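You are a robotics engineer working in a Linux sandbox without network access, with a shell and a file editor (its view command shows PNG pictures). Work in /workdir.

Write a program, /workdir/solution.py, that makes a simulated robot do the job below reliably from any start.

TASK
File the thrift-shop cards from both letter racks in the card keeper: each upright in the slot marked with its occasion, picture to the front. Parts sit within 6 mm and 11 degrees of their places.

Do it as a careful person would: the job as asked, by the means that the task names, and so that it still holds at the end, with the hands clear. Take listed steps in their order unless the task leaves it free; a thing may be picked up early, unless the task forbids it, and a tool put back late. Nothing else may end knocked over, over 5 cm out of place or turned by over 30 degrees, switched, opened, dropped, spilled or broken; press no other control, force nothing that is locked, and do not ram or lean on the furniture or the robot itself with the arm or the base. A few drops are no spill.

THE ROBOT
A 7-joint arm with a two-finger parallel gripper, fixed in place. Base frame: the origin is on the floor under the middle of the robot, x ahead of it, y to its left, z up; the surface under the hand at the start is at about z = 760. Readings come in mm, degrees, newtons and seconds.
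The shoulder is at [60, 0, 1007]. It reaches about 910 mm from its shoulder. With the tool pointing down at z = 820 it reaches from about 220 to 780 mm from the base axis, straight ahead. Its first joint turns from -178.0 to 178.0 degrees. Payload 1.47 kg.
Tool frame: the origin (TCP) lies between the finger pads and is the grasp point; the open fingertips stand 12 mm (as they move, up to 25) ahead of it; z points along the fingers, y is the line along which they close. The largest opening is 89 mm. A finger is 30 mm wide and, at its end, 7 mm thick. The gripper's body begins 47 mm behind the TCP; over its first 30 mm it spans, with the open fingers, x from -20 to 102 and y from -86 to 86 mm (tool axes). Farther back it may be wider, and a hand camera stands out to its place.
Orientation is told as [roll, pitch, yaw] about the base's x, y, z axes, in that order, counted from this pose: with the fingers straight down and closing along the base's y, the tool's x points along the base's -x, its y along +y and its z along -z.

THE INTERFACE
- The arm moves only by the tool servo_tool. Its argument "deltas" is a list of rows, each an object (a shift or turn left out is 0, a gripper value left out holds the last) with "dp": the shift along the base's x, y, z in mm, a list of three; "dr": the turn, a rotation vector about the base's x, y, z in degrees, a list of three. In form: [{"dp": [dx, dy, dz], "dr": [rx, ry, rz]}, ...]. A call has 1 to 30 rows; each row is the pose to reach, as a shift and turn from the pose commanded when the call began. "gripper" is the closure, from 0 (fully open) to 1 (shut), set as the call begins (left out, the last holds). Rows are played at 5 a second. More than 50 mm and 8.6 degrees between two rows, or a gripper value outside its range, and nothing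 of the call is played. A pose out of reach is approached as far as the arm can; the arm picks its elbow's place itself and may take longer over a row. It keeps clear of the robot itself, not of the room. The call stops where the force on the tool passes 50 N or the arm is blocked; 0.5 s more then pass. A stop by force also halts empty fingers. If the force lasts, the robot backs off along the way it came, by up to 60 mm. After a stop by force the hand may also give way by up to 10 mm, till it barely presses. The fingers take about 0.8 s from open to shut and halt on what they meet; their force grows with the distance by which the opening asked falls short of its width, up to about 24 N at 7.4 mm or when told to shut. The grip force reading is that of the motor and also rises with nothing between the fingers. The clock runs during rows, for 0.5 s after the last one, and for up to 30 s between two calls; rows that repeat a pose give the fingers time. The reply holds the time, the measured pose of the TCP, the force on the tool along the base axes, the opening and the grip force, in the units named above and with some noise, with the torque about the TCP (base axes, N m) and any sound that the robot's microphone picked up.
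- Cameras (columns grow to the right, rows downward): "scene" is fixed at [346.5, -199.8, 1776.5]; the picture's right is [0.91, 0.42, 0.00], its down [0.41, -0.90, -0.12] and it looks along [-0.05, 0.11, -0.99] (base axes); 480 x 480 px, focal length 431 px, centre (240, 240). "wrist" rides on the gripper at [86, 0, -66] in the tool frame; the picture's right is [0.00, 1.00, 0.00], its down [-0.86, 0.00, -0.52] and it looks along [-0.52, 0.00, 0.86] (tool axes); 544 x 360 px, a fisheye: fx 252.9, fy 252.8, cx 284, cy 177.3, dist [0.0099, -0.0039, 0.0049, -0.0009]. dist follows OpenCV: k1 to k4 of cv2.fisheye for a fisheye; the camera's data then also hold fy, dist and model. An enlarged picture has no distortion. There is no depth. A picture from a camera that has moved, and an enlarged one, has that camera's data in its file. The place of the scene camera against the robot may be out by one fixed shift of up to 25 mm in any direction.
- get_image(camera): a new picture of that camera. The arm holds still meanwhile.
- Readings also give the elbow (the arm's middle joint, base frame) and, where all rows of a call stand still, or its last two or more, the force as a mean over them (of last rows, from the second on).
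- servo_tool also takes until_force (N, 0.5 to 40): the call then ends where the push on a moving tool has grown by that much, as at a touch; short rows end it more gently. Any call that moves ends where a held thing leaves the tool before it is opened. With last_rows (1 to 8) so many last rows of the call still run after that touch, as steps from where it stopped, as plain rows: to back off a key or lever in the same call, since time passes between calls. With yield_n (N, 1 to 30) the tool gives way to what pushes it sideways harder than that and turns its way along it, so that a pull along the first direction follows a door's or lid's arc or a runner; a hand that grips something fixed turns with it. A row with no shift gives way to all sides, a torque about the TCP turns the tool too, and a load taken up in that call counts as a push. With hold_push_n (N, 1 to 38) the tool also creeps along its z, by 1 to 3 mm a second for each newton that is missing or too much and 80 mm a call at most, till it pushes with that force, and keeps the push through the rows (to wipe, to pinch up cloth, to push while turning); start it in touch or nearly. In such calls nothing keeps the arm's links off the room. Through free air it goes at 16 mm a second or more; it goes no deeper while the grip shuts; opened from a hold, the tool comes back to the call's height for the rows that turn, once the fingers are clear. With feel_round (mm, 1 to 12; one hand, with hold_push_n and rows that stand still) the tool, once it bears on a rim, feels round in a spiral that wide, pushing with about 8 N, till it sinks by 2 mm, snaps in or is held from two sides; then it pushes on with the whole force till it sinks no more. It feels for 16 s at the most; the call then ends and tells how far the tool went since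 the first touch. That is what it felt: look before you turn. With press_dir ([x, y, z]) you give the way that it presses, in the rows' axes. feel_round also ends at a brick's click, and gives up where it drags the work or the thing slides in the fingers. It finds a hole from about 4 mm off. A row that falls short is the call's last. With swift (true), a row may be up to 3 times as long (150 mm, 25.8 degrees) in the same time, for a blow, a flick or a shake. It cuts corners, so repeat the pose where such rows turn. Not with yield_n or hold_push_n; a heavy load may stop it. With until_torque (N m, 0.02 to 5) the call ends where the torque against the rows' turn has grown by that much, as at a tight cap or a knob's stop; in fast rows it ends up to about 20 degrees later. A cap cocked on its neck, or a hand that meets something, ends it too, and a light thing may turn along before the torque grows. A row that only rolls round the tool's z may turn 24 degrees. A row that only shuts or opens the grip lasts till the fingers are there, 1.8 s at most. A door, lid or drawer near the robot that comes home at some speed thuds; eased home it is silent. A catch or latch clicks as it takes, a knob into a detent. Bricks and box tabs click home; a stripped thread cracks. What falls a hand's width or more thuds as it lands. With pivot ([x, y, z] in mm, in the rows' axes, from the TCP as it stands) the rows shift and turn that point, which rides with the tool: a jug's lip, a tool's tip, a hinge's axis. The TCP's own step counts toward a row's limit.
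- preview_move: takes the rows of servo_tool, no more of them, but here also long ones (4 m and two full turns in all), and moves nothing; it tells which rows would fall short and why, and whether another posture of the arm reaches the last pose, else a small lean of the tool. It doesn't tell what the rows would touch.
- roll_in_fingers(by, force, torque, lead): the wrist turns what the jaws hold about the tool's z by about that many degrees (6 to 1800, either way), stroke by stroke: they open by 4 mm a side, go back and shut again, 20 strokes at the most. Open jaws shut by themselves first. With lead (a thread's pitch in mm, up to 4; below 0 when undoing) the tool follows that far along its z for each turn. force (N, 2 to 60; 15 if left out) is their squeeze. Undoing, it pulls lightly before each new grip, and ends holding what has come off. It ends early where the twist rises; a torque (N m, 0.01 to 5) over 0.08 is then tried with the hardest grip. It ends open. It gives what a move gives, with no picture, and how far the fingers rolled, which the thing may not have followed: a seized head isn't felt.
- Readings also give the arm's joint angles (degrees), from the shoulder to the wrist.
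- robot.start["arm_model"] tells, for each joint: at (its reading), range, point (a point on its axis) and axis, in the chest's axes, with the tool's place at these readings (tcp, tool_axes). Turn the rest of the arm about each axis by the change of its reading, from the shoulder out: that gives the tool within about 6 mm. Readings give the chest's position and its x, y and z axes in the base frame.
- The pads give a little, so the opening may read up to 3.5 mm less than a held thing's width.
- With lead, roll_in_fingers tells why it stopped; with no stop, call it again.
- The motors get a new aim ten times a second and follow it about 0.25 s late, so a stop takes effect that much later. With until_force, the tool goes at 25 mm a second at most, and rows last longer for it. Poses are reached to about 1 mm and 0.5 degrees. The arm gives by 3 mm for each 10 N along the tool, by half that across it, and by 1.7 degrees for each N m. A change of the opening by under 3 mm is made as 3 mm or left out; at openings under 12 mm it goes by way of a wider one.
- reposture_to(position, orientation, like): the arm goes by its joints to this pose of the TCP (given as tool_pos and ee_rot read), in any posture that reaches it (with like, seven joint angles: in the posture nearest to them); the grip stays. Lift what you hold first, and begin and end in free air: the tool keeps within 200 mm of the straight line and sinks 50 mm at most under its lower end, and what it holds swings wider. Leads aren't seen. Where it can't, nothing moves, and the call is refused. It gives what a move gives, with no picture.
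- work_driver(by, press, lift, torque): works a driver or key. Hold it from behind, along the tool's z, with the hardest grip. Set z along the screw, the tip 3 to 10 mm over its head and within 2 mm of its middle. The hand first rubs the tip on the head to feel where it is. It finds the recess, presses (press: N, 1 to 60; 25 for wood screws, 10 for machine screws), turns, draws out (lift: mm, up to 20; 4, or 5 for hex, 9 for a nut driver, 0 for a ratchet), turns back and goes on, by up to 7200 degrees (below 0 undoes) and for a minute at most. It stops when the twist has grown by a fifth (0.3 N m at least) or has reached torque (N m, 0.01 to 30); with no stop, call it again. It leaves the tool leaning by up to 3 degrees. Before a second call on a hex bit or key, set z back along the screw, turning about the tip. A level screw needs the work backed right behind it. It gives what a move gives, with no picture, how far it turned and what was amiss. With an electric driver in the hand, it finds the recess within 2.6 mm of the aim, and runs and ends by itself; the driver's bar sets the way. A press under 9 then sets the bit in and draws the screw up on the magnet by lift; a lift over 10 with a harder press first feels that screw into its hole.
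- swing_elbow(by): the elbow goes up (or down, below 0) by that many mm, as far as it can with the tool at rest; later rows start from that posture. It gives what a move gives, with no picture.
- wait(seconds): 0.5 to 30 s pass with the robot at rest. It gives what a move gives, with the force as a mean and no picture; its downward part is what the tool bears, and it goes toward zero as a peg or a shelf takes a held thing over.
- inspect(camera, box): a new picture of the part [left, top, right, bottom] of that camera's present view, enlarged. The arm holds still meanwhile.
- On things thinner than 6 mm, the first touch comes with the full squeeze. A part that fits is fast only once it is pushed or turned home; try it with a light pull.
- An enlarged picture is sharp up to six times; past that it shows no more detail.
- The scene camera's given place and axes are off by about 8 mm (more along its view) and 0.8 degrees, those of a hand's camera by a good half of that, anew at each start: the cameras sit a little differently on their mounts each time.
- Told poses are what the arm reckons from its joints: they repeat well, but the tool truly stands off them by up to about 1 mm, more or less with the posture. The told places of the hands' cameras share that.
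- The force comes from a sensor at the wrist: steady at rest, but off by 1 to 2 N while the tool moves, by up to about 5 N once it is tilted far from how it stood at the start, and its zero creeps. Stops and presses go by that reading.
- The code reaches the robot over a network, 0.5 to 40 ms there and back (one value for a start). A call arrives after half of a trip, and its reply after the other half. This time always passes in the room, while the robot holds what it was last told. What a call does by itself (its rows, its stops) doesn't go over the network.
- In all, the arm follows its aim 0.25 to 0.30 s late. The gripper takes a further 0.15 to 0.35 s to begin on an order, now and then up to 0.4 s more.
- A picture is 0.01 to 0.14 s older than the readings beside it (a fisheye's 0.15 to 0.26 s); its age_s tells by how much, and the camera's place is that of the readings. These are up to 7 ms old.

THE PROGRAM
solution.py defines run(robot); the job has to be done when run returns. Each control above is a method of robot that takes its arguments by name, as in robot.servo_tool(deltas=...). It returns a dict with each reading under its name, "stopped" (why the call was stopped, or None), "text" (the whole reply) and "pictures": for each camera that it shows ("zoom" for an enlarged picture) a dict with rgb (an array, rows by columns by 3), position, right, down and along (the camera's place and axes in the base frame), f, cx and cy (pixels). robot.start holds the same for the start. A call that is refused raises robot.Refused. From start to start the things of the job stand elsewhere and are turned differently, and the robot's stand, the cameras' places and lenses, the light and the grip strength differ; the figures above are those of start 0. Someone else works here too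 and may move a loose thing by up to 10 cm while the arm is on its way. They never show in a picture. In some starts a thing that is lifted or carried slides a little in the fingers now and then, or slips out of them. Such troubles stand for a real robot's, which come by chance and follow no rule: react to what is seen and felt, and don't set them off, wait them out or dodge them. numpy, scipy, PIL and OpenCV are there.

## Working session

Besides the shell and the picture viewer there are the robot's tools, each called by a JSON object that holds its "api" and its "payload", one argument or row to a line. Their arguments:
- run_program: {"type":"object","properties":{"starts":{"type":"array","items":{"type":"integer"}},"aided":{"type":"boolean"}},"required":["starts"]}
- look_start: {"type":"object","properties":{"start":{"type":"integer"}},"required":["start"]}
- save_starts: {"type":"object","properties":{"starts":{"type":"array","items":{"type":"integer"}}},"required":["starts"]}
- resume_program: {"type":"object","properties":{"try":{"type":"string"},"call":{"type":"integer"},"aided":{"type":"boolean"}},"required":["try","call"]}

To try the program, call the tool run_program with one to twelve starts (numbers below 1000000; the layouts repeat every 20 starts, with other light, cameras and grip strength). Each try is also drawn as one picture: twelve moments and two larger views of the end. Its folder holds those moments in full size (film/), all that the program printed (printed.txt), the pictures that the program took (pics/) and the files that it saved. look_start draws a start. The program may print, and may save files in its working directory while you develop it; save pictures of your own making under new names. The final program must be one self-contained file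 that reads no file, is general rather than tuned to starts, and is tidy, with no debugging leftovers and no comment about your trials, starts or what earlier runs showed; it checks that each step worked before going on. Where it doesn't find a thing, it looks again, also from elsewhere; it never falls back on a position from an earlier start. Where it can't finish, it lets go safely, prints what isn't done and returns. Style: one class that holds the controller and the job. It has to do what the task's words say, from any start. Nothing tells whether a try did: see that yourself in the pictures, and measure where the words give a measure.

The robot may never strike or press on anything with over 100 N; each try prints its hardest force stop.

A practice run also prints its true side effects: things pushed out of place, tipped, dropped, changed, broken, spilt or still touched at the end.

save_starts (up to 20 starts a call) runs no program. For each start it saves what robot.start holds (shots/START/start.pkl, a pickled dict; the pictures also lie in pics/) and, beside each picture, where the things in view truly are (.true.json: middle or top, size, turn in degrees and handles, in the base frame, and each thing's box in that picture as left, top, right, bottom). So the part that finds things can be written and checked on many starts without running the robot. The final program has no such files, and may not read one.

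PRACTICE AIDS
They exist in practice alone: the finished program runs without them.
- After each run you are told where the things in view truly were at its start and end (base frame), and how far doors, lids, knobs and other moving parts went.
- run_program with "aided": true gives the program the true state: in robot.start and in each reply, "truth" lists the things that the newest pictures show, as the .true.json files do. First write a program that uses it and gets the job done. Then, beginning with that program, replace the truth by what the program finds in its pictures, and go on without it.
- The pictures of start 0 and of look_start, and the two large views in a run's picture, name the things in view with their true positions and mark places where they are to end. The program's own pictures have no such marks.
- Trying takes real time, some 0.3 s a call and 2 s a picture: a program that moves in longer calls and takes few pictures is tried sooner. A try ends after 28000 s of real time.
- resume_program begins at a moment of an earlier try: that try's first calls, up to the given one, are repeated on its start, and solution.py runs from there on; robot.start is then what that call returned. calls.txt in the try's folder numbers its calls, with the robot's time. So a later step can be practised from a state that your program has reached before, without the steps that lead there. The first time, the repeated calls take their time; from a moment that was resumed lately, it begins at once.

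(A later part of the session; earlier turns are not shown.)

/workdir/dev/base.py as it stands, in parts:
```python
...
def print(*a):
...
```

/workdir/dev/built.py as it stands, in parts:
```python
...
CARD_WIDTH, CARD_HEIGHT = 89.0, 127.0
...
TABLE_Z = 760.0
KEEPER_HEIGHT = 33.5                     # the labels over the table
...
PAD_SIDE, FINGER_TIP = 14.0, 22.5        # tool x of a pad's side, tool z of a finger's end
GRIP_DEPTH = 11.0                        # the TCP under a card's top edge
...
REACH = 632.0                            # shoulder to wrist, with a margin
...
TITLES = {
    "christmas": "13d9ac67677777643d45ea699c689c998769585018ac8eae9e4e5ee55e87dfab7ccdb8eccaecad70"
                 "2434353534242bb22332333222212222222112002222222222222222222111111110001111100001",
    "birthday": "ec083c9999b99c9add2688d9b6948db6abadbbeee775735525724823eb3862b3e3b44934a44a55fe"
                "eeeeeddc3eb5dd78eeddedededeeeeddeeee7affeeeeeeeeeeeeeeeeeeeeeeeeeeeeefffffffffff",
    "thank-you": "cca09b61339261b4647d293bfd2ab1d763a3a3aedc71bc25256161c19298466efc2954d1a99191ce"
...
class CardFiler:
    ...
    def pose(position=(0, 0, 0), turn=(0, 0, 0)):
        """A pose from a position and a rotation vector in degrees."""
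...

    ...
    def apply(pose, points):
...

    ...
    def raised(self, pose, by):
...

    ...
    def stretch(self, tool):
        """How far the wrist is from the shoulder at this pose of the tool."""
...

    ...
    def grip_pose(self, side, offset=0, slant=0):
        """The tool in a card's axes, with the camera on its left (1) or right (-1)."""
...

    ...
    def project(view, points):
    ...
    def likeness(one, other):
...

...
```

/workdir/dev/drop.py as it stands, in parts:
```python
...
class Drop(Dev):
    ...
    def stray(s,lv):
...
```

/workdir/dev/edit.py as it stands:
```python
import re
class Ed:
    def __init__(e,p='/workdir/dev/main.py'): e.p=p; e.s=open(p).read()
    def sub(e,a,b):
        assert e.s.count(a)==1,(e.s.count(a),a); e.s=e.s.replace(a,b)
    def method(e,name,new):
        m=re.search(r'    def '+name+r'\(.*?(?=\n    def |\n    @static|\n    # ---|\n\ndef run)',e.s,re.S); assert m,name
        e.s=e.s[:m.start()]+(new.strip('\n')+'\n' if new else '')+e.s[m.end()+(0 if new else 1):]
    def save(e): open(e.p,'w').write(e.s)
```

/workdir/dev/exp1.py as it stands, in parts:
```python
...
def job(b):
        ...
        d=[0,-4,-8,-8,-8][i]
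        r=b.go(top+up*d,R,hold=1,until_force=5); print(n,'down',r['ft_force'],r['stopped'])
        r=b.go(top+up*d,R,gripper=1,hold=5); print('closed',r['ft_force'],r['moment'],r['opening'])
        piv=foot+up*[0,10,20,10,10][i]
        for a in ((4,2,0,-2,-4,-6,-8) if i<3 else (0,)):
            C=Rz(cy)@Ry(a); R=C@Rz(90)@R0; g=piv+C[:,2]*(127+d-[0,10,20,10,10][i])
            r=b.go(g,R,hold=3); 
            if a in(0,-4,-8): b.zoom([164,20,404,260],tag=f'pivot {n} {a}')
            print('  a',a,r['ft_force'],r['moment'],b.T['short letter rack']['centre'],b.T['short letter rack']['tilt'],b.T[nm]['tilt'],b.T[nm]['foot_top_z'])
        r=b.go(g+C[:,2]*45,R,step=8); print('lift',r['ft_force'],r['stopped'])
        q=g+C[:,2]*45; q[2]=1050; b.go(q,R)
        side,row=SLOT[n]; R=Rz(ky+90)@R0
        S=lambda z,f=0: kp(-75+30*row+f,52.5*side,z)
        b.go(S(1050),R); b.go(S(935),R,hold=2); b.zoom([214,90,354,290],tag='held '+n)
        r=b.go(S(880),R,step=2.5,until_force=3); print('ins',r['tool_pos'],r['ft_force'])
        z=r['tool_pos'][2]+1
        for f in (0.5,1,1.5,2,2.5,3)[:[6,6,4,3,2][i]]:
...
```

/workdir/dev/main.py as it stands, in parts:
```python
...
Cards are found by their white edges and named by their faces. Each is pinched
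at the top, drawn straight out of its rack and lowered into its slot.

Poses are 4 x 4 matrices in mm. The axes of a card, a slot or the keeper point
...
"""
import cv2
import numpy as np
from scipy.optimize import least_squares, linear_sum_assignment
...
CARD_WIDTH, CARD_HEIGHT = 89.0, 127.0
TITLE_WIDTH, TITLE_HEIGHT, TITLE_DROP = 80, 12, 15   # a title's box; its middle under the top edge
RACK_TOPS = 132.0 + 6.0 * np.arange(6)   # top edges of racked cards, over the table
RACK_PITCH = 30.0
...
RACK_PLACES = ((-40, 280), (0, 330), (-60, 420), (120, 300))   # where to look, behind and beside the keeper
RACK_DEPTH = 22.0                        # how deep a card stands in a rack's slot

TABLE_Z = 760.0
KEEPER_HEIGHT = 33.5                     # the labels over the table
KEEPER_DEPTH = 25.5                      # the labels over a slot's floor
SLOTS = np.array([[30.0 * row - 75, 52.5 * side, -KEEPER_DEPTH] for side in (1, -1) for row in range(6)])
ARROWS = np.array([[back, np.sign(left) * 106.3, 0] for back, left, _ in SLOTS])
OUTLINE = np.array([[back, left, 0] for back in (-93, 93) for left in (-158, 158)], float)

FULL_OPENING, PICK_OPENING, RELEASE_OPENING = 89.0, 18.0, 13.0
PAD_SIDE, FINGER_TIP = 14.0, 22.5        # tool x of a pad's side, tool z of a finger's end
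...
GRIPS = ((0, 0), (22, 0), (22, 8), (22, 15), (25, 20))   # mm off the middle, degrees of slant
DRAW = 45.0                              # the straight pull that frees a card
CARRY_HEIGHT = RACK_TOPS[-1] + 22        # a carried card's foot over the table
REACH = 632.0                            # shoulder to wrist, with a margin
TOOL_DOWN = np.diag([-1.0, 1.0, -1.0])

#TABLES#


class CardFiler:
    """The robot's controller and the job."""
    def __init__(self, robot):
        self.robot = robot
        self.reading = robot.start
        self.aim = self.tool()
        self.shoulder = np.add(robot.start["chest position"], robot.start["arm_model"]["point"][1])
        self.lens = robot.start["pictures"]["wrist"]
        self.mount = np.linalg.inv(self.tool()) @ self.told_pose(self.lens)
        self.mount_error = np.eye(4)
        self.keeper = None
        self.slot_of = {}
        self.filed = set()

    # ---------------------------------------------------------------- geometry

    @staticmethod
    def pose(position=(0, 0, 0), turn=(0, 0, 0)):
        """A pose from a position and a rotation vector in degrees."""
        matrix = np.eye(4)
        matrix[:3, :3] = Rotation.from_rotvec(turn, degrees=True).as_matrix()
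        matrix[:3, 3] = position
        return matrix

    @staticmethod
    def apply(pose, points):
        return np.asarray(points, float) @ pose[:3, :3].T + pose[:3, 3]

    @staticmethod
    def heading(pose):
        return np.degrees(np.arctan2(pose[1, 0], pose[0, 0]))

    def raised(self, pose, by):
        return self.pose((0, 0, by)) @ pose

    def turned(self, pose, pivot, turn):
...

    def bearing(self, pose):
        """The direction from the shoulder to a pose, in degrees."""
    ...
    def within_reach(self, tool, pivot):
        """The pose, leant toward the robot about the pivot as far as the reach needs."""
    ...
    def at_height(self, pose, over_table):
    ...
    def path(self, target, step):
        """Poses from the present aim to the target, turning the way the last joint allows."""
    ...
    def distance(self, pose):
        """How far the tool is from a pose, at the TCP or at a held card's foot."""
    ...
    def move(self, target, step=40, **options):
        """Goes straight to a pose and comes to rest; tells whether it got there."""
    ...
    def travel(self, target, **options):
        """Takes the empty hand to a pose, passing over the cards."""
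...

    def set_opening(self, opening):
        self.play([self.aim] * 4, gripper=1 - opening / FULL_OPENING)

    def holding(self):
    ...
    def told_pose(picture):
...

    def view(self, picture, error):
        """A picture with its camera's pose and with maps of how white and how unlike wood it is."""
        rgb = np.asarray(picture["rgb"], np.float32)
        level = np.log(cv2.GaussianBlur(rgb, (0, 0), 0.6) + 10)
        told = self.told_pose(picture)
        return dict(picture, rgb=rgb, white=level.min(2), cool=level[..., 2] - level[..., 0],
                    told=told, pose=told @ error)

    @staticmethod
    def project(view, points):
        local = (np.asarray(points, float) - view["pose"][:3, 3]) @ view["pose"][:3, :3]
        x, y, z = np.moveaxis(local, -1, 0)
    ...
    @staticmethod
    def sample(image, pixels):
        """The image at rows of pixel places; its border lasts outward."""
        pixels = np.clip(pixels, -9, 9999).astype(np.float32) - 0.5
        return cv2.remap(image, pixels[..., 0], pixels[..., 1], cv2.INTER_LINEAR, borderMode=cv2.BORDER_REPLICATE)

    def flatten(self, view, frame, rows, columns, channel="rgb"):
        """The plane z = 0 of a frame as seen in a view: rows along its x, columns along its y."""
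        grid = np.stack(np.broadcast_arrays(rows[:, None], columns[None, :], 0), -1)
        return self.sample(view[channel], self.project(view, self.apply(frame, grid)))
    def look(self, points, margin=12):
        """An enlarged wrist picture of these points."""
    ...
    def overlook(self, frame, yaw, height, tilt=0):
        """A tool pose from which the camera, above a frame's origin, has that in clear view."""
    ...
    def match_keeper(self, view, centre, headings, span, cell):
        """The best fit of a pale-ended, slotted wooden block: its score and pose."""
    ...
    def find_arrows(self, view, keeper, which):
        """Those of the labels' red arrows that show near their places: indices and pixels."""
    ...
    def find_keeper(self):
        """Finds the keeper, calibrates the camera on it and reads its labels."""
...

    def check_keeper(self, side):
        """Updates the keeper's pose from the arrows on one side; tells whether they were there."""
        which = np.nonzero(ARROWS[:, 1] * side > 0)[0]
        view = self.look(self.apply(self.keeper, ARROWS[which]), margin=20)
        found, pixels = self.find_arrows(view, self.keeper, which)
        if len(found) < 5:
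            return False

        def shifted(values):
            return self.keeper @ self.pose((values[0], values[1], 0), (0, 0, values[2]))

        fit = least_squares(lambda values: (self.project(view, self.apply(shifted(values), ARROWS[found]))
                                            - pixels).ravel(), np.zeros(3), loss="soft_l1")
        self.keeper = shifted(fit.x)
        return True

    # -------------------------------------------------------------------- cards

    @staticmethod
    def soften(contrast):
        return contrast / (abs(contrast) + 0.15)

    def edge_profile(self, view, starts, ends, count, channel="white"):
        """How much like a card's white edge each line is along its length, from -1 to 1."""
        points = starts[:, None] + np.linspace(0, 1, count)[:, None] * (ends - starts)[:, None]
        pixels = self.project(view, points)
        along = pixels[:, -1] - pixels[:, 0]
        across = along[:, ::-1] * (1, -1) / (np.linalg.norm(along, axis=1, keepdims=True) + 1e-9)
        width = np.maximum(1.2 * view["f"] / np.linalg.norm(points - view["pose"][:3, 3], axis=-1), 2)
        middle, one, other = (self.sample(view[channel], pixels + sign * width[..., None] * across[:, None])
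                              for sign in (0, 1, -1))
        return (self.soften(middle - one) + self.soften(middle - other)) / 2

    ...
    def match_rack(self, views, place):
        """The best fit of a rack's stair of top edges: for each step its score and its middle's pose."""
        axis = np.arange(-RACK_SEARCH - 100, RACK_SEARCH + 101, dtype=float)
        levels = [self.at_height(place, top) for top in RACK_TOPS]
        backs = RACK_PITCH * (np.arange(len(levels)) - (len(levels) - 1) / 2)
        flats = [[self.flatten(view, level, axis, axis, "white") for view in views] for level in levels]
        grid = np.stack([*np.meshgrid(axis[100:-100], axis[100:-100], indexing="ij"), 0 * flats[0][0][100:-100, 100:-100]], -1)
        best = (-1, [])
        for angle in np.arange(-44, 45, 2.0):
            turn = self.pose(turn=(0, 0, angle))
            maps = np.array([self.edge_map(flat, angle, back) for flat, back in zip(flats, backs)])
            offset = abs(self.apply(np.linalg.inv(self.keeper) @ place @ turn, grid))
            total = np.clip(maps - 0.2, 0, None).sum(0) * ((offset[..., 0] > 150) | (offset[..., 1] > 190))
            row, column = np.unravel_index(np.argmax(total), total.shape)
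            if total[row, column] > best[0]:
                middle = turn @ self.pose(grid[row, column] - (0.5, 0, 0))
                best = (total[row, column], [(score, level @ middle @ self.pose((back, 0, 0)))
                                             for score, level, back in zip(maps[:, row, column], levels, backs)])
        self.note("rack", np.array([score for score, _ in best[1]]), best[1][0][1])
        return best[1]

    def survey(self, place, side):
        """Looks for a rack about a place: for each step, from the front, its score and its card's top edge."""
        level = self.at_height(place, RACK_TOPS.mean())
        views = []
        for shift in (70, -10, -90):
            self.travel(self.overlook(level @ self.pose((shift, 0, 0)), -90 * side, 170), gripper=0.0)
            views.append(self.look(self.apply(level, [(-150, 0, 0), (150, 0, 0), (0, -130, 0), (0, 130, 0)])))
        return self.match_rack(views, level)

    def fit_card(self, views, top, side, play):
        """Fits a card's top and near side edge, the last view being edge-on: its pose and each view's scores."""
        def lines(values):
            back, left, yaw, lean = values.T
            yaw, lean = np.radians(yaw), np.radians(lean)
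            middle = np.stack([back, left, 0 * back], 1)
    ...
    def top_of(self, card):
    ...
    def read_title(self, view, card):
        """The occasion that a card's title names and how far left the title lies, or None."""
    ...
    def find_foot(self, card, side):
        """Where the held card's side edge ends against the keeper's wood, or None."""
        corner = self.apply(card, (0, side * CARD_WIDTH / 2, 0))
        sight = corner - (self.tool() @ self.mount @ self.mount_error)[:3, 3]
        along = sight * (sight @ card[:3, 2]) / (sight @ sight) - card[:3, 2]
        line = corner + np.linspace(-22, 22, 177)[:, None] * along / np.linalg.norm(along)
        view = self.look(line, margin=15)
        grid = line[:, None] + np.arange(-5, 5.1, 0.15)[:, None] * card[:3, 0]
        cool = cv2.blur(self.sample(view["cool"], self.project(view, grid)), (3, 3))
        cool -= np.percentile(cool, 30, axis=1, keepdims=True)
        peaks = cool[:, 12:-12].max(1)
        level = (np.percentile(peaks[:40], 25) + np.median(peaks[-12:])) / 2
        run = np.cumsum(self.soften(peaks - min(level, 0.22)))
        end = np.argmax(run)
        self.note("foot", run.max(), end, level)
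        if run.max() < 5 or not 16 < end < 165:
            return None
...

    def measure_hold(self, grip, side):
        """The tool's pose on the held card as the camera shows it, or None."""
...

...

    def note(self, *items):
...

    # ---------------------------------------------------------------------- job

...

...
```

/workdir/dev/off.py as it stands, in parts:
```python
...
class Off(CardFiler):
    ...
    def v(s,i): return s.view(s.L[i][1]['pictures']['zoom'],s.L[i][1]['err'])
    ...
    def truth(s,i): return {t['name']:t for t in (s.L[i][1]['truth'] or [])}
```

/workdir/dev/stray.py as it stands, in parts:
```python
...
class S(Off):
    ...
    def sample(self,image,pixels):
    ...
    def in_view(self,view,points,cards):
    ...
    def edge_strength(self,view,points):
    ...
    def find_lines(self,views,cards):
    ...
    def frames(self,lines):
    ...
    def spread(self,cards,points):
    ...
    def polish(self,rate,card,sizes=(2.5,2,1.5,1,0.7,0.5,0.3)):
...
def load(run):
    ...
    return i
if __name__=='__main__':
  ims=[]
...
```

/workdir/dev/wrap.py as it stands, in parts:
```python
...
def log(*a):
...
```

View /workdir/pics/m.png

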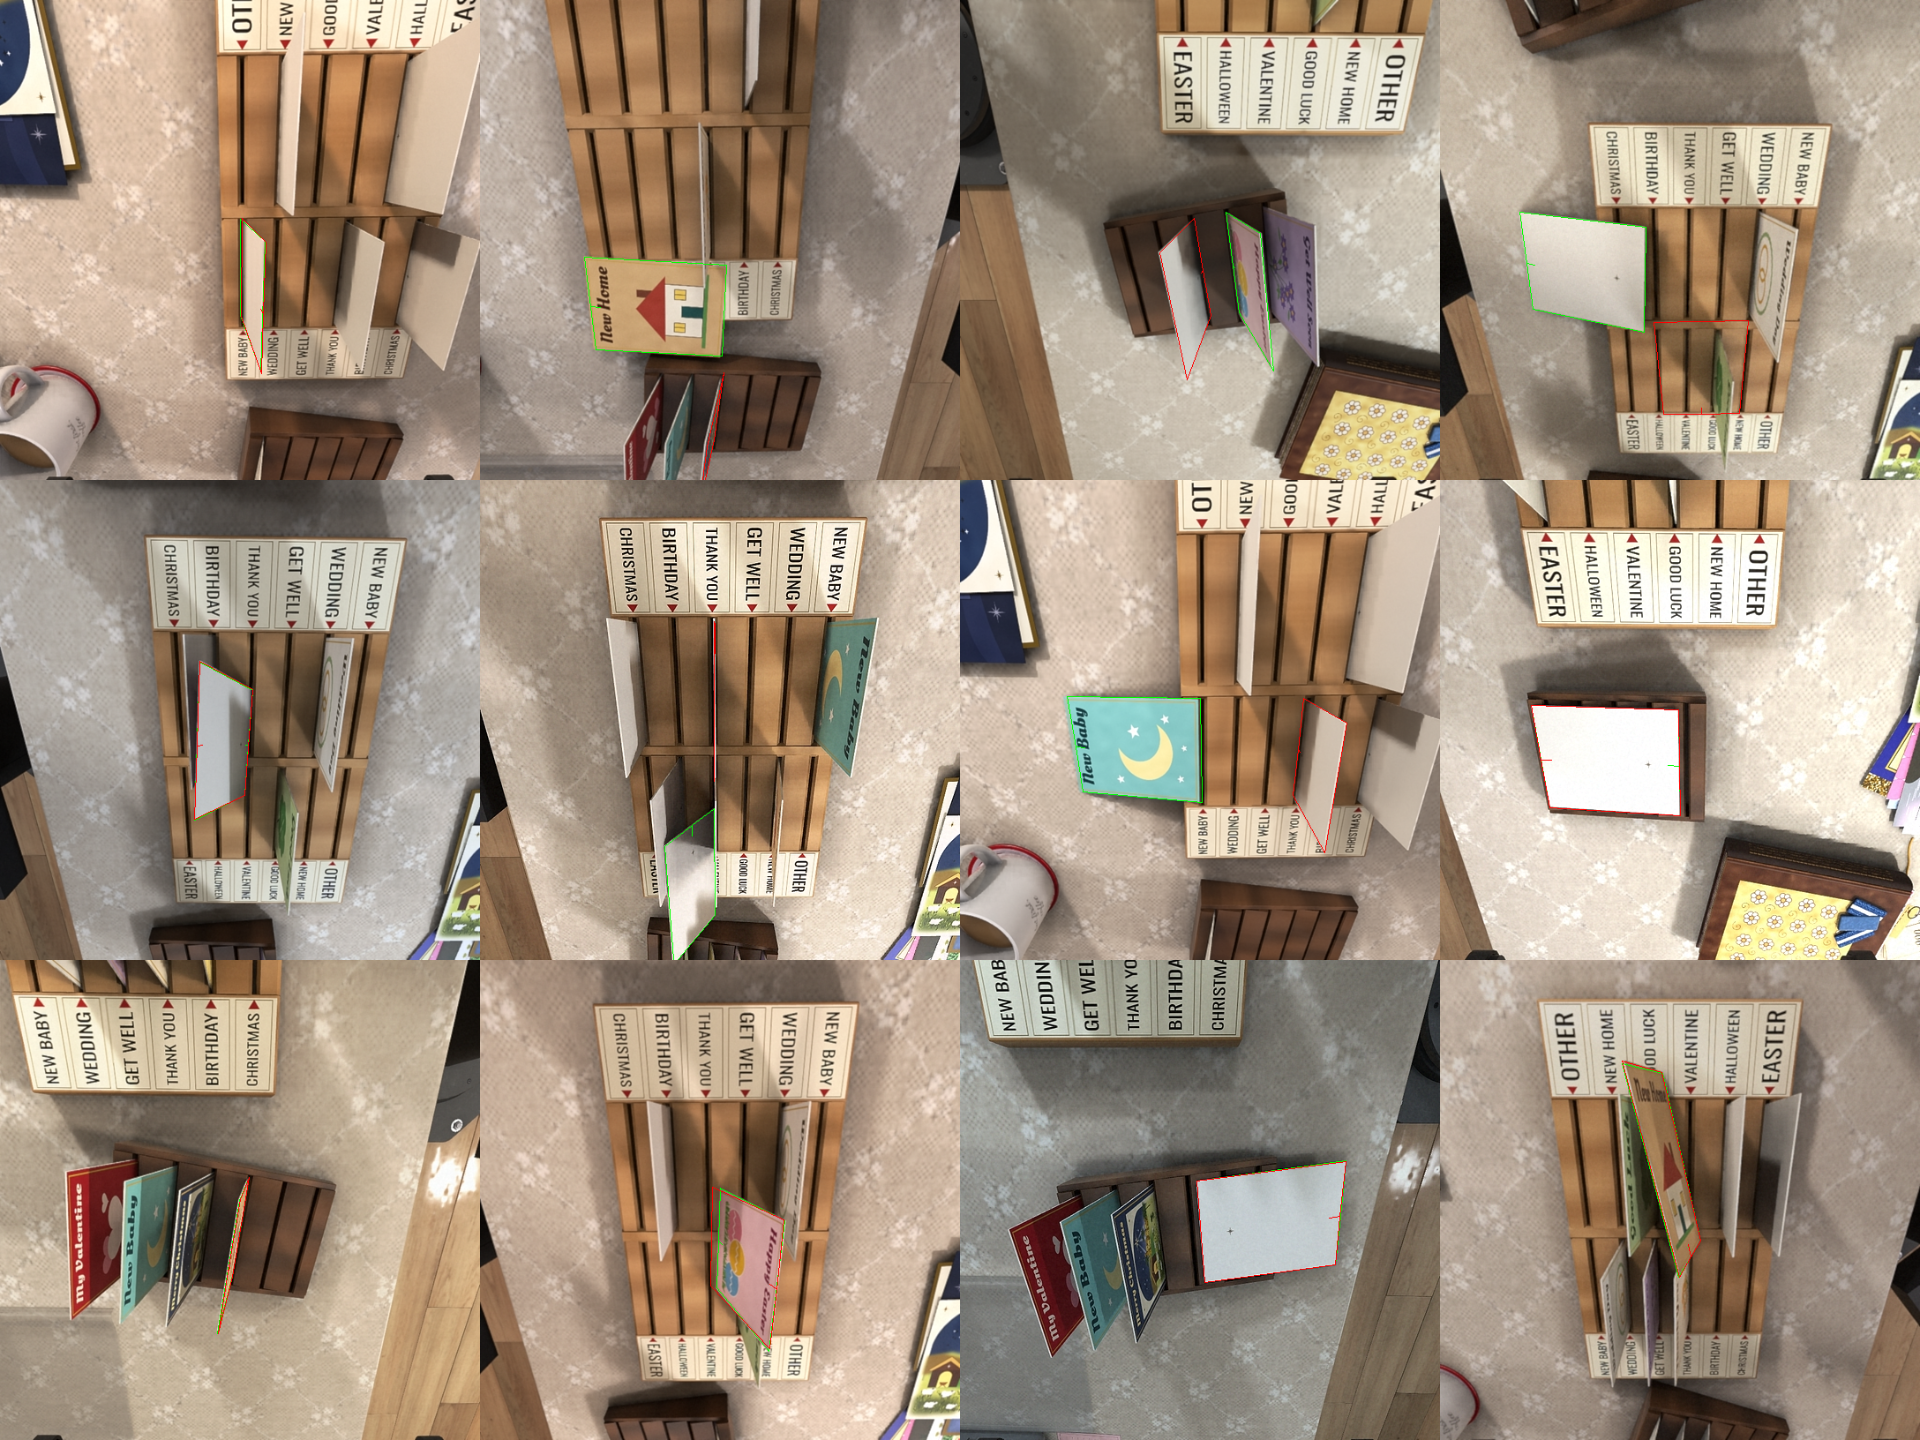

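```bash
cd /workdir; cat > dev/stray2.py <<'E'
from stray import *
class S2(S):
    def ground(self,points):
        height=np.full(points.shape[:-1],TABLE_Z)
        for top,half in self.blocks:
            inside=(abs(self.apply(np.linalg.inv(top),points)[...,:2])<half).all(-1)
            height[inside]=np.maximum(height[inside],top[2,3])
        return height
    def rate_rims(self,views,cards,others):
        points=self.spread(cards,self.RIM); clear=points[...,2]>self.ground(points)-4
        return sum(((self.edge_strength(v,points)-0.25)*clear*self.in_view(v,points,others)).mean((1,2)) for v in views)/len(views)-(points[...,2].min((1,2))<TABLE_Z-4)
    FACE=np.stack(np.meshgrid(0,np.arange(21,124,1.5),np.arange(-39,40,1.5),indexing='ij'),-1)[0][...,[0,2,1]]
    def bandpass(self,image):
        return cv2.GaussianBlur(image,(0,0),1.2)-cv2.GaussianBlur(image,(0,0),4)
    def face_of(self,view,card,others):
        points=self.apply(card,self.FACE); seen=self.in_view(view,points,others)&(points[...,2]>self.ground(points)-4)
        return self.bandpass(self.sample(view['level'],self.project(view,points)))*cv2.erode(np.float32(seen),np.ones((9,9)))[...,None]
    def rate_face(self,views,card,face,others):
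        mark=self.bandpass(-np.exp(-((self.FACE-(0,0,28))**2).sum(2)/8))[...,None]*np.ones(3)
        tot=0;W=0
        for view in views:
            eye=self.apply(np.linalg.inv(card),view['pose'][:3,3])-(0,0,CARD_HEIGHT/2)
            slant=eye[0]/np.linalg.norm(eye); w=min(abs(slant),0.3)
            tot+=w*self.likeness(self.face_of(view,card,others),face if slant<0 else mark); W+=w
        return tot/W
def load2(run):
    f,st,views,known,t=load(run); f.__class__=S2; T={}
    for i in range(len(f.L)): T.update(f.truth(i))
    f.blocks=[(f.keeper,(93,158))]
    for k,n in (('short letter rack',5),('long letter rack',6)):
        if k in T:
            for j in range(n): f.blocks.append((f.pose((*T[k]['centre'][:2],788+6*j),(0,0,T[k]['yaw']+90))@f.pose((30*(j-(n-1)/2),0,0)),(16,54)))
    i=[i for i,(tag,r) in enumerate(f.L) if r.get('found') and r['found'][1]==st['name']][-1]
    face=f.face_of(f.v(i-1),f.L[i][1]['found'][0],[])
    return f,st,views,known,t,face
def find(f,views,known,face):
    cards=f.frames(f.find_lines(views,known)); mid=np.array([0,0,63.5])
    cen=f.spread(cards,mid)
    s=f.rate_rims(views,cards[:,:,:],[]); o=np.argsort(-s)[:3000]; cards=cards[o]; cen=cen[o]
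    s=f.rate_rims(views,cards,known); taken=[f.apply(k,mid) for k in known]; P=[]
    for k in np.argsort(-s):
        if all(np.linalg.norm(cen[k]-c)>9 for c in taken):
            taken.append(cen[k]); card,r=f.polish(lambda c:f.rate_rims(views,c,known),cards[k])
            for turn in ((0,0,0),(180,0,0),(0,180,0),(0,0,180)):
                c=card@f.pose(mid,turn)@f.pose(-mid); P.append((r,f.rate_face(views,c,face,known),c))
        if len(P)>=32: break
    return sorted(P,key=lambda p:-p[0]-p[1])
if __name__=='__main__':
  R={}
  for run in sys.argv[1:]:
    f,st,views,known,t,face=load2(run); t0=time.time()
    P=find(f,views,known,face); c=P[0][2]; R[run]=c
    print(run[-2:],st['name'],round(time.time()-t0,1),(f.apply(c,(0,0,63.5))-t['centre'])@c[:3,:3],'tilt',round(np.degrees(np.arccos(c[2,2]))),t['tilt'],[(round(float(p[0]),2),round(float(p[1]),2),round(float(np.linalg.norm(f.apply(p[2],(0,0,63.5))-t['centre'])))) for p in P[:5]])
  pickle.dump(R,open('dev/strays.pkl','wb'))
E
python3 dev/stray2.py runs/011*
```

```text
40 new baby 13.1 [-0.26  0.04  1.94] tilt 6 6 [(0.3, 0.18, 2), (0.31, 0.12, 154), (0.33, 0.06, 22), (0.3, 0.05, 2), (0.33, 0.01, 22)]
41 new home 16.7 [-2.16  0.63 -1.11] tilt 91 90 [(0.43, 0.94, 3), (0.43, 0.22, 3), (0.43, 0.07, 3), (0.36, 0.13, 151), (0.43, 0.01, 3)]
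42 birthday 15.3 [-0.43  1.49  1.3 ] tilt 10 9 [(0.29, 0.16, 2), (0.29, 0.08, 2), (0.31, 0.05, 19), (0.27, 0.06, 244), (0.3, 0.02, 262)]
43 birthday 16.0 [ 0.71  0.96 -1.43] tilt 112 112 [(0.54, 0.67, 2), (0.54, 0.01, 2), (0.54, -0.02, 2), (0.54, -0.07, 2), (0.36, 0.02, 111)]
44 easter 13.9 [ 0.47 -0.88  3.5 ] tilt 20 20 [(0.5, 0.07, 4), (0.5, 0.04, 4), (0.5, 0.0, 4), (0.5, -0.11, 4), (0.36, 0.03, 60)]
45 wedding 13.3 [-0.23 -1.82  1.15] tilt 90 90 [(0.46, 0.04, 2), (0.46, 0.02, 2), (0.37, 0.05, 171), (0.46, -0.04, 2), (0.37, 0.03, 171)]
46 new baby 12.8 [-2.11  0.97 -2.32] tilt 108 106 [(0.5, 0.68, 3), (0.5, 0.06, 3), (0.32, 0.22, 222), (0.5, -0.02, 3), (0.5, -0.03, 3)]
47 get-well 12.1 [ 2.25  0.12 -0.71] tilt 99 100 [(0.65, 0.87, 2), (0.65, 0.85, 2), (0.65, 0.83, 3), (0.65, 0.07, 2), (0.65, 0.07, 2)]
48 new home 12.5 [-1.   -1.25  1.6 ] tilt 4 4 [(0.36, 0.59, 2), (0.36, 0.19, 2), (0.42, 0.09, 19), (0.36, 0.08, 2), (0.42, 0.01, 19)]
49 easter 14.3 [-0.45  0.12 -0.58] tilt 18 18 [(0.46, 0.9, 1), (0.46, 0.0, 1), (0.27, 0.16, 18), (0.46, -0.08, 1), (0.32, 0.05, 86)]
50 new home 15.3 [ 0.71 -0.45 -1.73] tilt 98 97 [(0.64, 0.62, 2), (0.63, 0.56, 2), (0.64, 0.12, 2), (0.63, 0.12, 2), (0.64, -0.0, 2)]
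51 new home 16.1 [0.2  2.81 0.63] tilt 91 90 [(0.41, 0.78, 3), (0.41, 0.21, 3), (0.41, 0.1, 3), (0.27, 0.15, 159), (0.41, 0.01, 3)]
```

```bash
cd /workdir
cat > dev/plan.py <<'E'
from stray2 import *
SHEET=np.stack(np.meshgrid(0,np.linspace(-44.5,44.5,23),np.linspace(0,127,33)),-1).reshape(-1,3)
# x from, x to, half width beyond the opening (or fixed), front z
HAND=np.array([(-15,15,6.5,1,22.5),(-15,15,12.5,1,12),(-15,15,19,1,-20),(-8,8,38,1,-33),(-8,8,53,1,-41),(-30,30,53,0,-46),(-58,40,53,0,-78),(0,104,15,0,-55),(-90,90,90,0,-195)])
class P(S2):
    def obstacles(self,about,cards):
        axis=np.arange(-240,241,6.); grid=self.apply(self.pose(about[:3,3]),np.stack(np.meshgrid(axis,axis,0),-1).reshape(-1,3))
        grid[:,2]=self.ground(grid); high=grid[grid[:,2]>TABLE_Z]
        return np.concatenate([grid,high-(0,0,10),high-(0,0,20)]+[self.apply(c,SHEET) for c in cards])
    def clearance(self,tool,opening,points,parts=HAND):
        x,y,z=self.apply(np.linalg.inv(tool),points).T; k=z<35; x,y,z=x[k],abs(y[k]),z[k]
        return min([np.maximum.reduce([a-x,x-b,y-w-m*opening/2,z-f]).min(initial=20) for a,b,w,m,f in parts])
    def grasps(self,card):
        for angle in range(-180,180,15):
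            frame=self.pose((0,0,CARD_HEIGHT/2),(angle,0,0)); _,y,z=self.apply(np.linalg.inv(frame),SHEET).T
            toward=(card@frame)[:3,2]; sign=np.sign((card@frame)[2,0])
            for offset in range(-70,71,10):
                strip=z[abs(y-offset)<15]
                if len(strip)==0: continue
                for depth in (11,16,24,33):
                    area=np.count_nonzero(strip>strip.max()-depth+2)*16
                    if area<170: continue
                    pivot=frame@self.pose((0,offset,strip.max()-depth/2))
                    for side in (1,-1):
                        hand=self.pose((0,0,FINGER_TIP-depth/2+GRIP_DEPTH-CARD_HEIGHT))@self.grip_pose(side)
                        for scoop in (0,15,30,45):
                            tool=card@pivot@self.pose(turn=(0,sign*scoop,0))@hand
                            if tool[2,2]<-0.6 and (scoop==0 or abs(card[2,0])>0.7):
                                yield dict(angle=angle,offset=offset,depth=depth,area=area,side=side,scoop=scoop,tool=tool,hold=pivot@hand,opening=9+depth*np.sin(np.radians(scoop)))
    def stance(self,roll,facing):
        p=self.pose(turn=(0,0,facing))@self.pose(turn=(roll,0,0))
        c=self.apply(p,[(0,s*44.5,u) for s in(1,-1) for u in(0,127)]); low=c[np.argmin(c[:,2])]; mid=c.mean(0)
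        if roll%180==0: return self.pose((0,-mid[1],-low[2]))@p
        out=np.sign(mid[1]-low[1]); slope=abs(90-abs(roll))-2
        return self.pose((0,out*(48-24.3/np.tan(np.radians(slope)))-low[1],-low[2]))@p
if __name__=='__main__':
  R=pickle.load(open('dev/strays.pkl','rb'))
  for run in sys.argv[1:]:
    f,st,views,known,t,face=load2(run); f.__class__=P; card=f.raised(R[run],-1.3); f.keeper=f.raised(f.keeper,-1.3); f.blocks[0]=(f.keeper,(93,158)); t0=time.time()
    pts=f.obstacles(card,known); own=f.apply(card,SHEET)
    G=[g for g in f.grasps(card) if 250<f.stretch(g['tool'])<REACH+6]
    for g in G: g['clear']=min(f.clearance(g['tool'],g['opening'],pts),f.clearance(g['tool'],g['opening'],own,HAND[3:]))
    ok=[g for g in G if g['clear']>1.5]
    print(run[-2:],st['name'],len(st['filed']),'cands',len(G),'ok',len(ok),'best clear',round(max(g['clear'] for g in G),1),round(time.time()-t0,1))
    for a in sorted({g['angle'] for g in ok},key=abs)[:5]:
        g=max((g for g in ok if g['angle']==a),key=lambda g:min(g['clear'],5)+g['area']/150-g['scoop']/10)
        print('    ',{k:round(float(v),1) for k,v in g.items() if k not in('tool','hold')},'dir',-g['tool'][:3,2]@f.keeper[:3,:3],round(f.stretch(g['tool'])))
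E
python3 dev/plan.py runs/011_start4{1,3,4,5,6,7,9} runs/011_start5*
```

```text
41 new home 2 cands 1446 ok 36 best clear 11.0 1.5
     {'angle': 15.0, 'offset': 50.0, 'depth': 24.0, 'area': 512.0, 'side': 1.0, 'scoop': 45.0, 'opening': 26.0, 'clear': 7.2} dir [ 0.68 -0.24  0.69] 636
     {'angle': 30.0, 'offset': 60.0, 'depth': 24.0, 'area': 448.0, 'side': 1.0, 'scoop': 45.0, 'opening': 26.0, 'clear': 5.7} dir [ 0.6  -0.4   0.69] 612
     {'angle': 45.0, 'offset': 70.0, 'depth': 24.0, 'area': 320.0, 'side': 1.0, 'scoop': 45.0, 'opening': 26.0, 'clear': 6.2} dir [ 0.48 -0.54  0.69] 580
     {'angle': -45.0, 'offset': 0.0, 'depth': 33.0, 'area': 608.0, 'side': -1.0, 'scoop': 45.0, 'opening': 32.3, 'clear': 3.3} dir [0.54 0.46 0.71] 633
     {'angle': -60.0, 'offset': -20.0, 'depth': 24.0, 'area': 512.0, 'side': -1.0, 'scoop': 45.0, 'opening': 26.0, 'clear': 3.8} dir [0.4  0.58 0.71] 615
43 birthday 2 cands 1748 ok 10 best clear 2.8 3.4
     {'angle': -165.0, 'offset': -20.0, 'depth': 11.0, 'area': 208.0, 'side': 1.0, 'scoop': 45.0, 'opening': 16.8, 'clear': 2.8} dir [0.38 0.17 0.91] 422
     {'angle': -180.0, 'offset': 0.0, 'depth': 11.0, 'area': 336.0, 'side': 1.0, 'scoop': 45.0, 'opening': 16.8, 'clear': 2.7} dir [ 0.39 -0.02  0.92] 404
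44 easter 3 cands 552 ok 139 best clear 20.0 0.8
     {'angle': 0.0, 'offset': 30.0, 'depth': 11.0, 'area': 384.0, 'side': 1.0, 'scoop': 0.0, 'opening': 9.0, 'clear': 6.1} dir [-0.27  0.2   0.94] 284
     {'angle': 15.0, 'offset': 60.0, 'depth': 33.0, 'area': 416.0, 'side': 1.0, 'scoop': 0.0, 'opening': 9.0, 'clear': 4.9} dir [-0.25  0.45  0.86] 297
     {'angle': -15.0, 'offset': 10.0, 'depth': 16.0, 'area': 400.0, 'side': 1.0, 'scoop': 0.0, 'opening': 9.0, 'clear': 7.2} dir [-0.28 -0.06  0.96] 266
     {'angle': -30.0, 'offset': 0.0, 'depth': 16.0, 'area': 320.0, 'side': 1.0, 'scoop': 0.0, 'opening': 9.0, 'clear': 9.6} dir [-0.26 -0.31  0.91] 258
     {'angle': 30.0, 'offset': 70.0, 'depth': 33.0, 'area': 352.0, 'side': 1.0, 'scoop': 0.0, 'opening': 9.0, 'clear': 7.7} dir [-0.2   0.67  0.72] 327
45 wedding 6 cands 202 ok 59 best clear 20.0 0.5
     {'angle': 60.0, 'offset': 0.0, 'depth': 33.0, 'area': 784.0, 'side': -1.0, 'scoop': 0.0, 'opening': 9.0, 'clear': 10.6} dir [-0.37 -0.5   0.78] 312
     {'angle': 75.0, 'offset': 0.0, 'depth': 33.0, 'area': 912.0, 'side': -1.0, 'scoop': 0.0, 'opening': 9.0, 'clear': 8.6} dir [-0.42 -0.26  0.87] 251
46 new baby 4 cands 1854 ok 27 best clear 6.3 1.9
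     {'angle': 75.0, 'offset': -30.0, 'depth': 11.0, 'area': 208.0, 'side': 1.0, 'scoop': 45.0, 'opening': 16.8, 'clear': 5.0} dir [ 0.39 -0.69  0.61] 638
     {'angle': -75.0, 'offset': 30.0, 'depth': 16.0, 'area': 384.0, 'side': -1.0, 'scoop': 45.0, 'opening': 20.3, 'clear': 4.7} dir [0.38 0.67 0.63] 599
     {'angle': 90.0, 'offset': -20.0, 'depth': 11.0, 'area': 336.0, 'side': 1.0, 'scoop': 45.0, 'opening': 16.8, 'clear': 5.5} dir [ 0.22 -0.72  0.66] 589
     {'angle': 105.0, 'offset': 0.0, 'depth': 11.0, 'area': 224.0, 'side': 1.0, 'scoop': 45.0, 'opening': 16.8, 'clear': 3.8} dir [ 0.05 -0.7   0.72] 548
47 get-well 4 cands 1666 ok 0 best clear -5.6 2.4
49 easter 3 cands 532 ok 166 best clear 7.9 0.8
     {'angle': 0.0, 'offset': 30.0, 'depth': 16.0, 'area': 512.0, 'side': 1.0, 'scoop': 0.0, 'opening': 9.0, 'clear': 6.0} dir [ 0.3  -0.01  0.95] 493
     {'angle': 15.0, 'offset': 40.0, 'depth': 16.0, 'area': 400.0, 'side': 1.0, 'scoop': 0.0, 'opening': 9.0, 'clear': 6.1} dir [ 0.28 -0.27  0.92] 480
     {'angle': -15.0, 'offset': 10.0, 'depth': 16.0, 'area': 400.0, 'side': 1.0, 'scoop': 0.0, 'opening': 9.0, 'clear': 6.1} dir [0.3  0.25 0.92] 508
     {'angle': -30.0, 'offset': -30.0, 'depth': 16.0, 'area': 272.0, 'side': 1.0, 'scoop': 0.0, 'opening': 9.0, 'clear': 6.0} dir [0.28 0.49 0.83] 510
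     {'angle': 30.0, 'offset': 40.0, 'depth': 24.0, 'area': 528.0, 'side': 1.0, 'scoop': 0.0, 'opening': 9.0, 'clear': 4.1} dir [ 0.24 -0.51  0.82] 464
50 new home 7 cands 1454 ok 250 best clear 6.6 1.9
     {'angle': 0.0, 'offset': -30.0, 'depth': 11.0, 'area': 384.0, 'side': 1.0, 'scoop': 45.0, 'opening': 16.8, 'clear': 4.4} dir [-0.79 -0.09  0.61] 292
     {'angle': 15.0, 'offset': 20.0, 'depth': 11.0, 'area': 224.0, 'side': 1.0, 'scoop': 45.0, 'opening': 16.8, 'clear': 4.2} dir [-0.74 -0.27  0.61] 296
     {'angle': -15.0, 'offset': -10.0, 'depth': 11.0, 'area': 224.0, 'side': 1.0, 'scoop': 45.0, 'opening': 16.8, 'clear': 4.4} dir [-0.79  0.09  0.61] 345
     {'angle': -30.0, 'offset': 10.0, 'depth': 16.0, 'area': 240.0, 'side': 1.0, 'scoop': 45.0, 'opening': 20.3, 'clear': 2.3} dir [-0.74  0.27  0.62] 421
     {'angle': 30.0, 'offset': 10.0, 'depth': 16.0, 'area': 240.0, 'side': 1.0, 'scoop': 45.0, 'opening': 20.3, 'clear': 2.5} dir [-0.65 -0.43  0.62] 280
51 new home 7 cands 632 ok 33 best clear 6.8 1.0
     {'angle': -60.0, 'offset': -70.0, 'depth': 24.0, 'area': 240.0, 'side': 1.0, 'scoop': 0.0, 'opening': 9.0, 'clear': 2.8} dir [ 0.31 -0.44  0.84] 562
     {'angle': -75.0, 'offset': -70.0, 'depth': 33.0, 'area': 192.0, 'side': 1.0, 'scoop': 0.0, 'opening': 9.0, 'clear': 6.6} dir [ 0.27 -0.21  0.94] 540
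     {'angle': -90.0, 'offset': -70.0, 'depth': 33.0, 'area': 384.0, 'side': 1.0, 'scoop': 0.0, 'opening': 9.0, 'clear': 6.8} dir [0.22 0.05 0.98] 516
     {'angle': -105.0, 'offset': 20.0, 'depth': 24.0, 'area': 608.0, 'side': 1.0, 'scoop': 0.0, 'opening': 9.0, 'clear': 2.3} dir [0.14 0.3  0.94] 470
     {'angle': -120.0, 'offset': 0.0, 'depth': 16.0, 'area': 288.0, 'side': -1.0, 'scoop': 0.0, 'opening': 9.0, 'clear': 1.6} dir [0.06 0.52 0.85] 458
```

```bash
cd /workdir; cp dev/main.py dev/main_v1.py; cat > /tmp/e.py <<'E'
import sys,re; sys.path.insert(0,'dev')
from edit import Ed
e=Ed()
e.sub('''at the top, drawn straight out of its rack and lowered into its slot.
''','''at the top, drawn straight out of its rack and lowered into its slot. A card
that slips is found by its outline and taken up again; where it can't be held
by its top, it is stood on a corner in a free slot and gripped anew.
''')
e.sub('''TITLE_WIDTH, TITLE_HEIGHT, TITLE_DROP =''','''MIDDLE = np.array([0, 0, CARD_HEIGHT / 2])
CORNERS = MIDDLE + np.array([(0, -1, -1), (0, 1, -1), (0, 1, 1), (0, -1, 1)]) * (0, CARD_WIDTH / 2, CARD_HEIGHT / 2)
RIM = np.linspace(CORNERS, np.roll(CORNERS, -1, 0), 14, axis=1)[:, 1:-1]
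SHEET = np.linspace(np.linspace(CORNERS[0], CORNERS[1], 23), np.linspace(CORNERS[3], CORNERS[2], 23), 33).reshape(-1, 3)
FACE = np.array([[(0, left, up) for left in np.arange(-39, 40, 1.5)] for up in np.arange(21, 124, 1.5)])
BACK_MARK = (0, 0, 28)                   # the maker's mark on a card's white back
TITLE_WIDTH, TITLE_HEIGHT, TITLE_DROP =''')
e.sub('KEEPER_HEIGHT = 33.5','KEEPER_HEIGHT = 32.3')
e.sub('KEEPER_DEPTH = 25.5 ','KEEPER_DEPTH = 24.3 ')
e.sub('''SLOTS = np''','''SLOT_LENGTH = 96.0
SLOTS = np''')
e.sub('''for left in (-158, 158)], float)
''','''for left in (-158, 158)], float)
STANCES = (0, 45, 60, 72, 108, 120, 135, 180)   # turns in its own plane at which a card can stand in a slot
''')
e.sub('''REACH = 632.0''','''SWING_HEIGHT = CARRY_HEIGHT + 140        # the TCP over the table where a held card can turn freely
REACH = 632.0''')
e.sub('''TOOL_DOWN = np.diag([-1.0, 1.0, -1.0])
''','''TOOL_DOWN = np.diag([-1.0, 1.0, -1.0])
# The hand as prisms open to the back: least x, most x, half width, its growth with the opening, most z.
FINGERS = ((-15, 15, 6.5, 0.5, FINGER_TIP), (-15, 15, 12.5, 0.5, 12), (-15, 15, 19, 0.5, -20))
BODY = ((-8, 8, 38, 0.5, -33), (-8, 8, 53, 0.5, -41), (-30, 30, 53, 0, -46), (-58, 40, 53, 0, -78),
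        (0, 104, 15, 0, -55), (-90, 90, 90, 0, -195))
''')
e.sub('''        self.filed = set()
''','''        self.racks = {}      # for each side, the seats of its rack's slots
        self.racked = {}     # for each side, the seats that still hold a card
        self.faces = {}
        self.filed = set()
''')
e.sub('''    @staticmethod
    def heading(''','''    @staticmethod
    def spread(poses, points):
        """The points at each of many poses."""
        return np.moveaxis(np.tensordot(poses[:, :3, :3], points, (2, -1)).T + poses[:, :3, 3].T, 0, -1).T

    @staticmethod
    def unit(vectors):
        return vectors / (np.linalg.norm(vectors, axis=-1, keepdims=True) + 1e-9)

    @staticmethod
    def heading(''')
e.method('spread','''
    def spread(poses, points):
        """The points at each of many poses."""
        return np.einsum("nij,...j->n...i", poses[:, :3], np.insert(points, 3, 1, axis=-1))
''')
e.method('play','''
    def rows(self, poses):
        return [{"dp": (pose[:3, 3] - self.aim[:3, 3]).tolist(),
                 "dr": Rotation.from_matrix(pose[:3, :3] @ self.aim[:3, :3].T).as_rotvec(degrees=True).tolist()}
                for pose in poses]

    def play(self, poses, **options):
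        """Plays poses as rows; tells whether nothing stopped them."""
        for first in range(0, len(poses), 22):
            chunk = poses[first:first + 22]
            self.reading = self.robot.servo_tool(deltas=self.rows(chunk), **options)
            self.aim = chunk[-1]
            if self.reading["stopped"] or self.distance(self.aim) > 8:
                self.aim = self.tool()
                return False
        return True
''')
e.sub('''    def set_opening(''','''    def above(self, tool):
        """The pose over this one at which the hand and a card in it can turn freely."""
        high = self.at_height(tool, SWING_HEIGHT)
        return self.within_reach(high, high[:3, 3])

    def reaches(self, *poses):
        """Tells whether the arm can come down from above through these poses."""
        way = self.path(self.above(poses[0]), 40)[::-3][::-1]
        return "would fall short" not in self.robot.preview_move(deltas=self.rows([*way, *poses]))

    def set_opening(''')
e.method('view','''
    def view(self, picture, error):
        """A picture with its camera's pose and with maps of its whiteness, unlikeness to wood and slopes."""
        rgb = np.asarray(picture["rgb"], np.float32)
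        level = np.log(cv2.GaussianBlur(rgb, (0, 0), 0.6) + 10)
        dy, dx = np.gradient(level, axis=(0, 1))
        slopes = cv2.GaussianBlur(np.dstack([(dx * dx).sum(2), (dx * dy).sum(2), (dy * dy).sum(2)]), (0, 0), 0.8)
        told = self.told_pose(picture)
        return dict(picture, rgb=rgb, level=level, white=level.min(2), cool=level[..., 2] - level[..., 0],
                    slopes=slopes, told=told, pose=told @ error)
''')
e.method('sample','''
    def sample(image, pixels):
        """The image at an array of pixel places; its border lasts outward."""
        count, depth = pixels.size // 2, image.shape[2:]
        grid = np.resize(np.clip(pixels, -9, 9999).astype(np.float32) - 0.5, (count // 1000 + 1, 1000, 2))
        values = cv2.remap(image, grid, None, cv2.INTER_LINEAR, borderMode=cv2.BORDER_REPLICATE)
        return values.reshape(-1, *depth)[:count].reshape(*pixels.shape[:-1], *depth)
''')
e.sub('''        across = along[:, ::-1] * (1, -1) / (np.linalg.norm(along, axis=1, keepdims=True) + 1e-9)''','''        across = self.unit(along)[:, ::-1] * (1, -1)''')
e.sub('''* along / np.linalg.norm(along)''','''* self.unit(along)''')
e.sub('''        grid = np.stack([*np.meshgrid(axis[100:-100], axis[100:-100], indexing="ij"), 0 * flats[0][0][100:-100, 100:-100]], -1)''',
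'''        grid = np.concatenate(np.meshgrid(axis[100:-100], axis[100:-100], 0, indexing="ij"), 2)''')
e.method('check_keeper','''
    def check_keeper(self, side):
        """Updates the keeper's pose from the arrows on one side; tells whether they were there."""
        which = np.nonzero(ARROWS[:, 1] * side > 0)[0]
        guess = self.keeper
        view = self.look(self.apply(guess, ARROWS[which]), margin=20)
        found, pixels = self.find_arrows(view, guess, which)
        if len(found) < 5:
            view = self.look(self.apply(guess, 1.6 * OUTLINE))
            _, guess = self.match_keeper(view, guess[:3, 3], self.heading(guess) + np.arange(-30, 31, 1.5), 300, 2)
            found, pixels = self.find_arrows(view, guess, which)
        if len(found) < 5:
            return False

        def shifted(values):
            return guess @ self.pose((values[0], values[1], 0), (0, 0, values[2]))

        fit = least_squares(lambda values: (self.project(view, self.apply(shifted(values), ARROWS[found]))
                                            - pixels).ravel(), np.zeros(3), loss="soft_l1")
        self.keeper = shifted(fit.x)
        return True
''')
e.method('survey','''
    def survey(self, place, side):
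        """Looks for a rack about a place: for each step, from the front, its score and its card's top edge."""
        level = self.at_height(place, RACK_TOPS.mean())
        views = []
        for shift in (70, -10, -90):
            self.travel(self.overlook(level @ self.pose((shift, 0, 0)), -90 * side, 170), gripper=0.0)
            views.append(self.look(self.apply(level, [(-150, 0, 0), (150, 0, 0), (0, -130, 0), (0, 130, 0)])))
        steps = self.match_rack(views, level)
        if max(score for score, _ in steps) > 0.35:
            self.racks[side] = [top @ self.pose((-RACK_LEAN, 0, -CARD_HEIGHT)) for _, top in steps]
            self.racked[side] = [seat for seat, (score, _) in zip(self.racks[side], steps) if score > 0.2]
        return steps
''')
e.sub('''RACK_DEPTH = 22.0 ''','''RACK_LEAN = 12.0                         # how far a racked card's top leans back
RACK_DEPTH = 22.0 ''')
e.method('corners','')
i=e.s.index('    # ---------------------------------------------------------------------- job')
e.s=e.s[:i]+'''    # ------------------------------------------------------------- fallen cards

    def ground(self, points):
        """The height of what lies under each point: table, keeper, racks or the things behind them."""
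        blocks = [(self.keeper, OUTLINE[-1, :2]), (self.keeper @ self.pose((440, 0, 90)), (200, 900))]
        blocks += [(self.raised(seat, RACK_DEPTH), (16, 54)) for rack in self.racks.values() for seat in rack]
        heights = [np.where((abs(self.apply(np.linalg.inv(top), points)[..., :2]) < half).all(-1), top[2, 3], TABLE_Z)
                   for top, half in blocks]
        return np.max(heights, 0)

    def in_view(self, view, points, cards):
        """Which points lie in a view and behind none of these cards."""
        pixels = self.project(view, points)
        seen = ((pixels > 0) & (pixels < view["rgb"].shape[1::-1])).all(-1)
        for card in cards:
            eye, local = (self.apply(np.linalg.inv(card), at) - MIDDLE for at in (view["pose"][:3, 3], points))
            share = eye[0] / (eye[0] - local[..., 0])
            inside = abs(eye + share[..., None] * (local - eye)) < CORNERS[2] - MIDDLE + 1
            seen &= ~((0 < share) & (share < 1.005) & inside.all(-1))
        return seen

    def rate_lines(self, views, lines, cards):
        """How plainly the views show an edge along each row of points, hidden ones left aside."""
        total, clear = 0, lines[..., 2] > self.ground(lines) - 4
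        for view in views:
            pixels = self.project(view, lines)
            x, y = np.moveaxis(self.unit(pixels[..., -1:, :] - pixels[..., :1, :]), -1, 0)
            xx, xy, yy = np.moveaxis(self.sample(view["slopes"], pixels), -1, 0)
            across = xx * y * y - 2 * xy * x * y + yy * x * x
            strength = self.soften(2 * np.sqrt(np.clip(across - 4 * (xx + yy - across), 0, None)))
            total += ((strength - 0.25) * clear * self.in_view(view, lines, cards)).mean(-1)
        return total / len(views)

    def rate_outlines(self, views, poses, cards):
        """How plainly the views show a card's outline at each of many poses."""
        rims = self.spread(poses, RIM)
        return self.rate_lines(views, rims, cards).mean(1) - (rims[..., 2].min((1, 2)) < TABLE_Z - 4)

    @staticmethod
    def pattern(image):
        return cv2.GaussianBlur(image, (0, 0), 1.2) - cv2.GaussianBlur(image, (0, 0), 4)

    def print_on(self, view, card, cards=()):
        """What a view shows printed on a card."""
        points = self.apply(card, FACE)
        seen = self.in_view(view, points, cards) & (points[..., 2] > self.ground(points) - 4)
        return (self.pattern(self.sample(view["level"], self.project(view, points)))
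                * cv2.erode(np.float32(seen), np.ones((9, 9)))[..., None])

    def rate_print(self, views, card, name, cards):
        """How well the views show this occasion's face, or a back's mark, on a card."""
        mark = np.dstack([self.pattern(-np.exp(-((FACE - BACK_MARK) ** 2).sum(2) / 8))] * 3)
        slants = [self.unit(self.apply(np.linalg.inv(card), view["pose"][:3, 3]) - MIDDLE)[0] for view in views]
        scores = [self.likeness(self.print_on(view, card, cards), self.faces[name] if slant < 0 else mark)
                  for view, slant in zip(views, slants)]
        return np.average(scores, weights=np.minimum(np.abs(slants), 0.4) ** 2)

    def segment_rays(self, view):
        """The sight lines to both ends of a view's longest straight segments."""
        greys = [np.uint8(np.clip(60 * view["level"][..., channel] - 120, 0, 255)) for channel in (0, 2)]
        ends = np.concatenate([cv2.createLineSegmentDetector().detect(grey)[0] for grey in greys]).reshape(-1, 2, 2)
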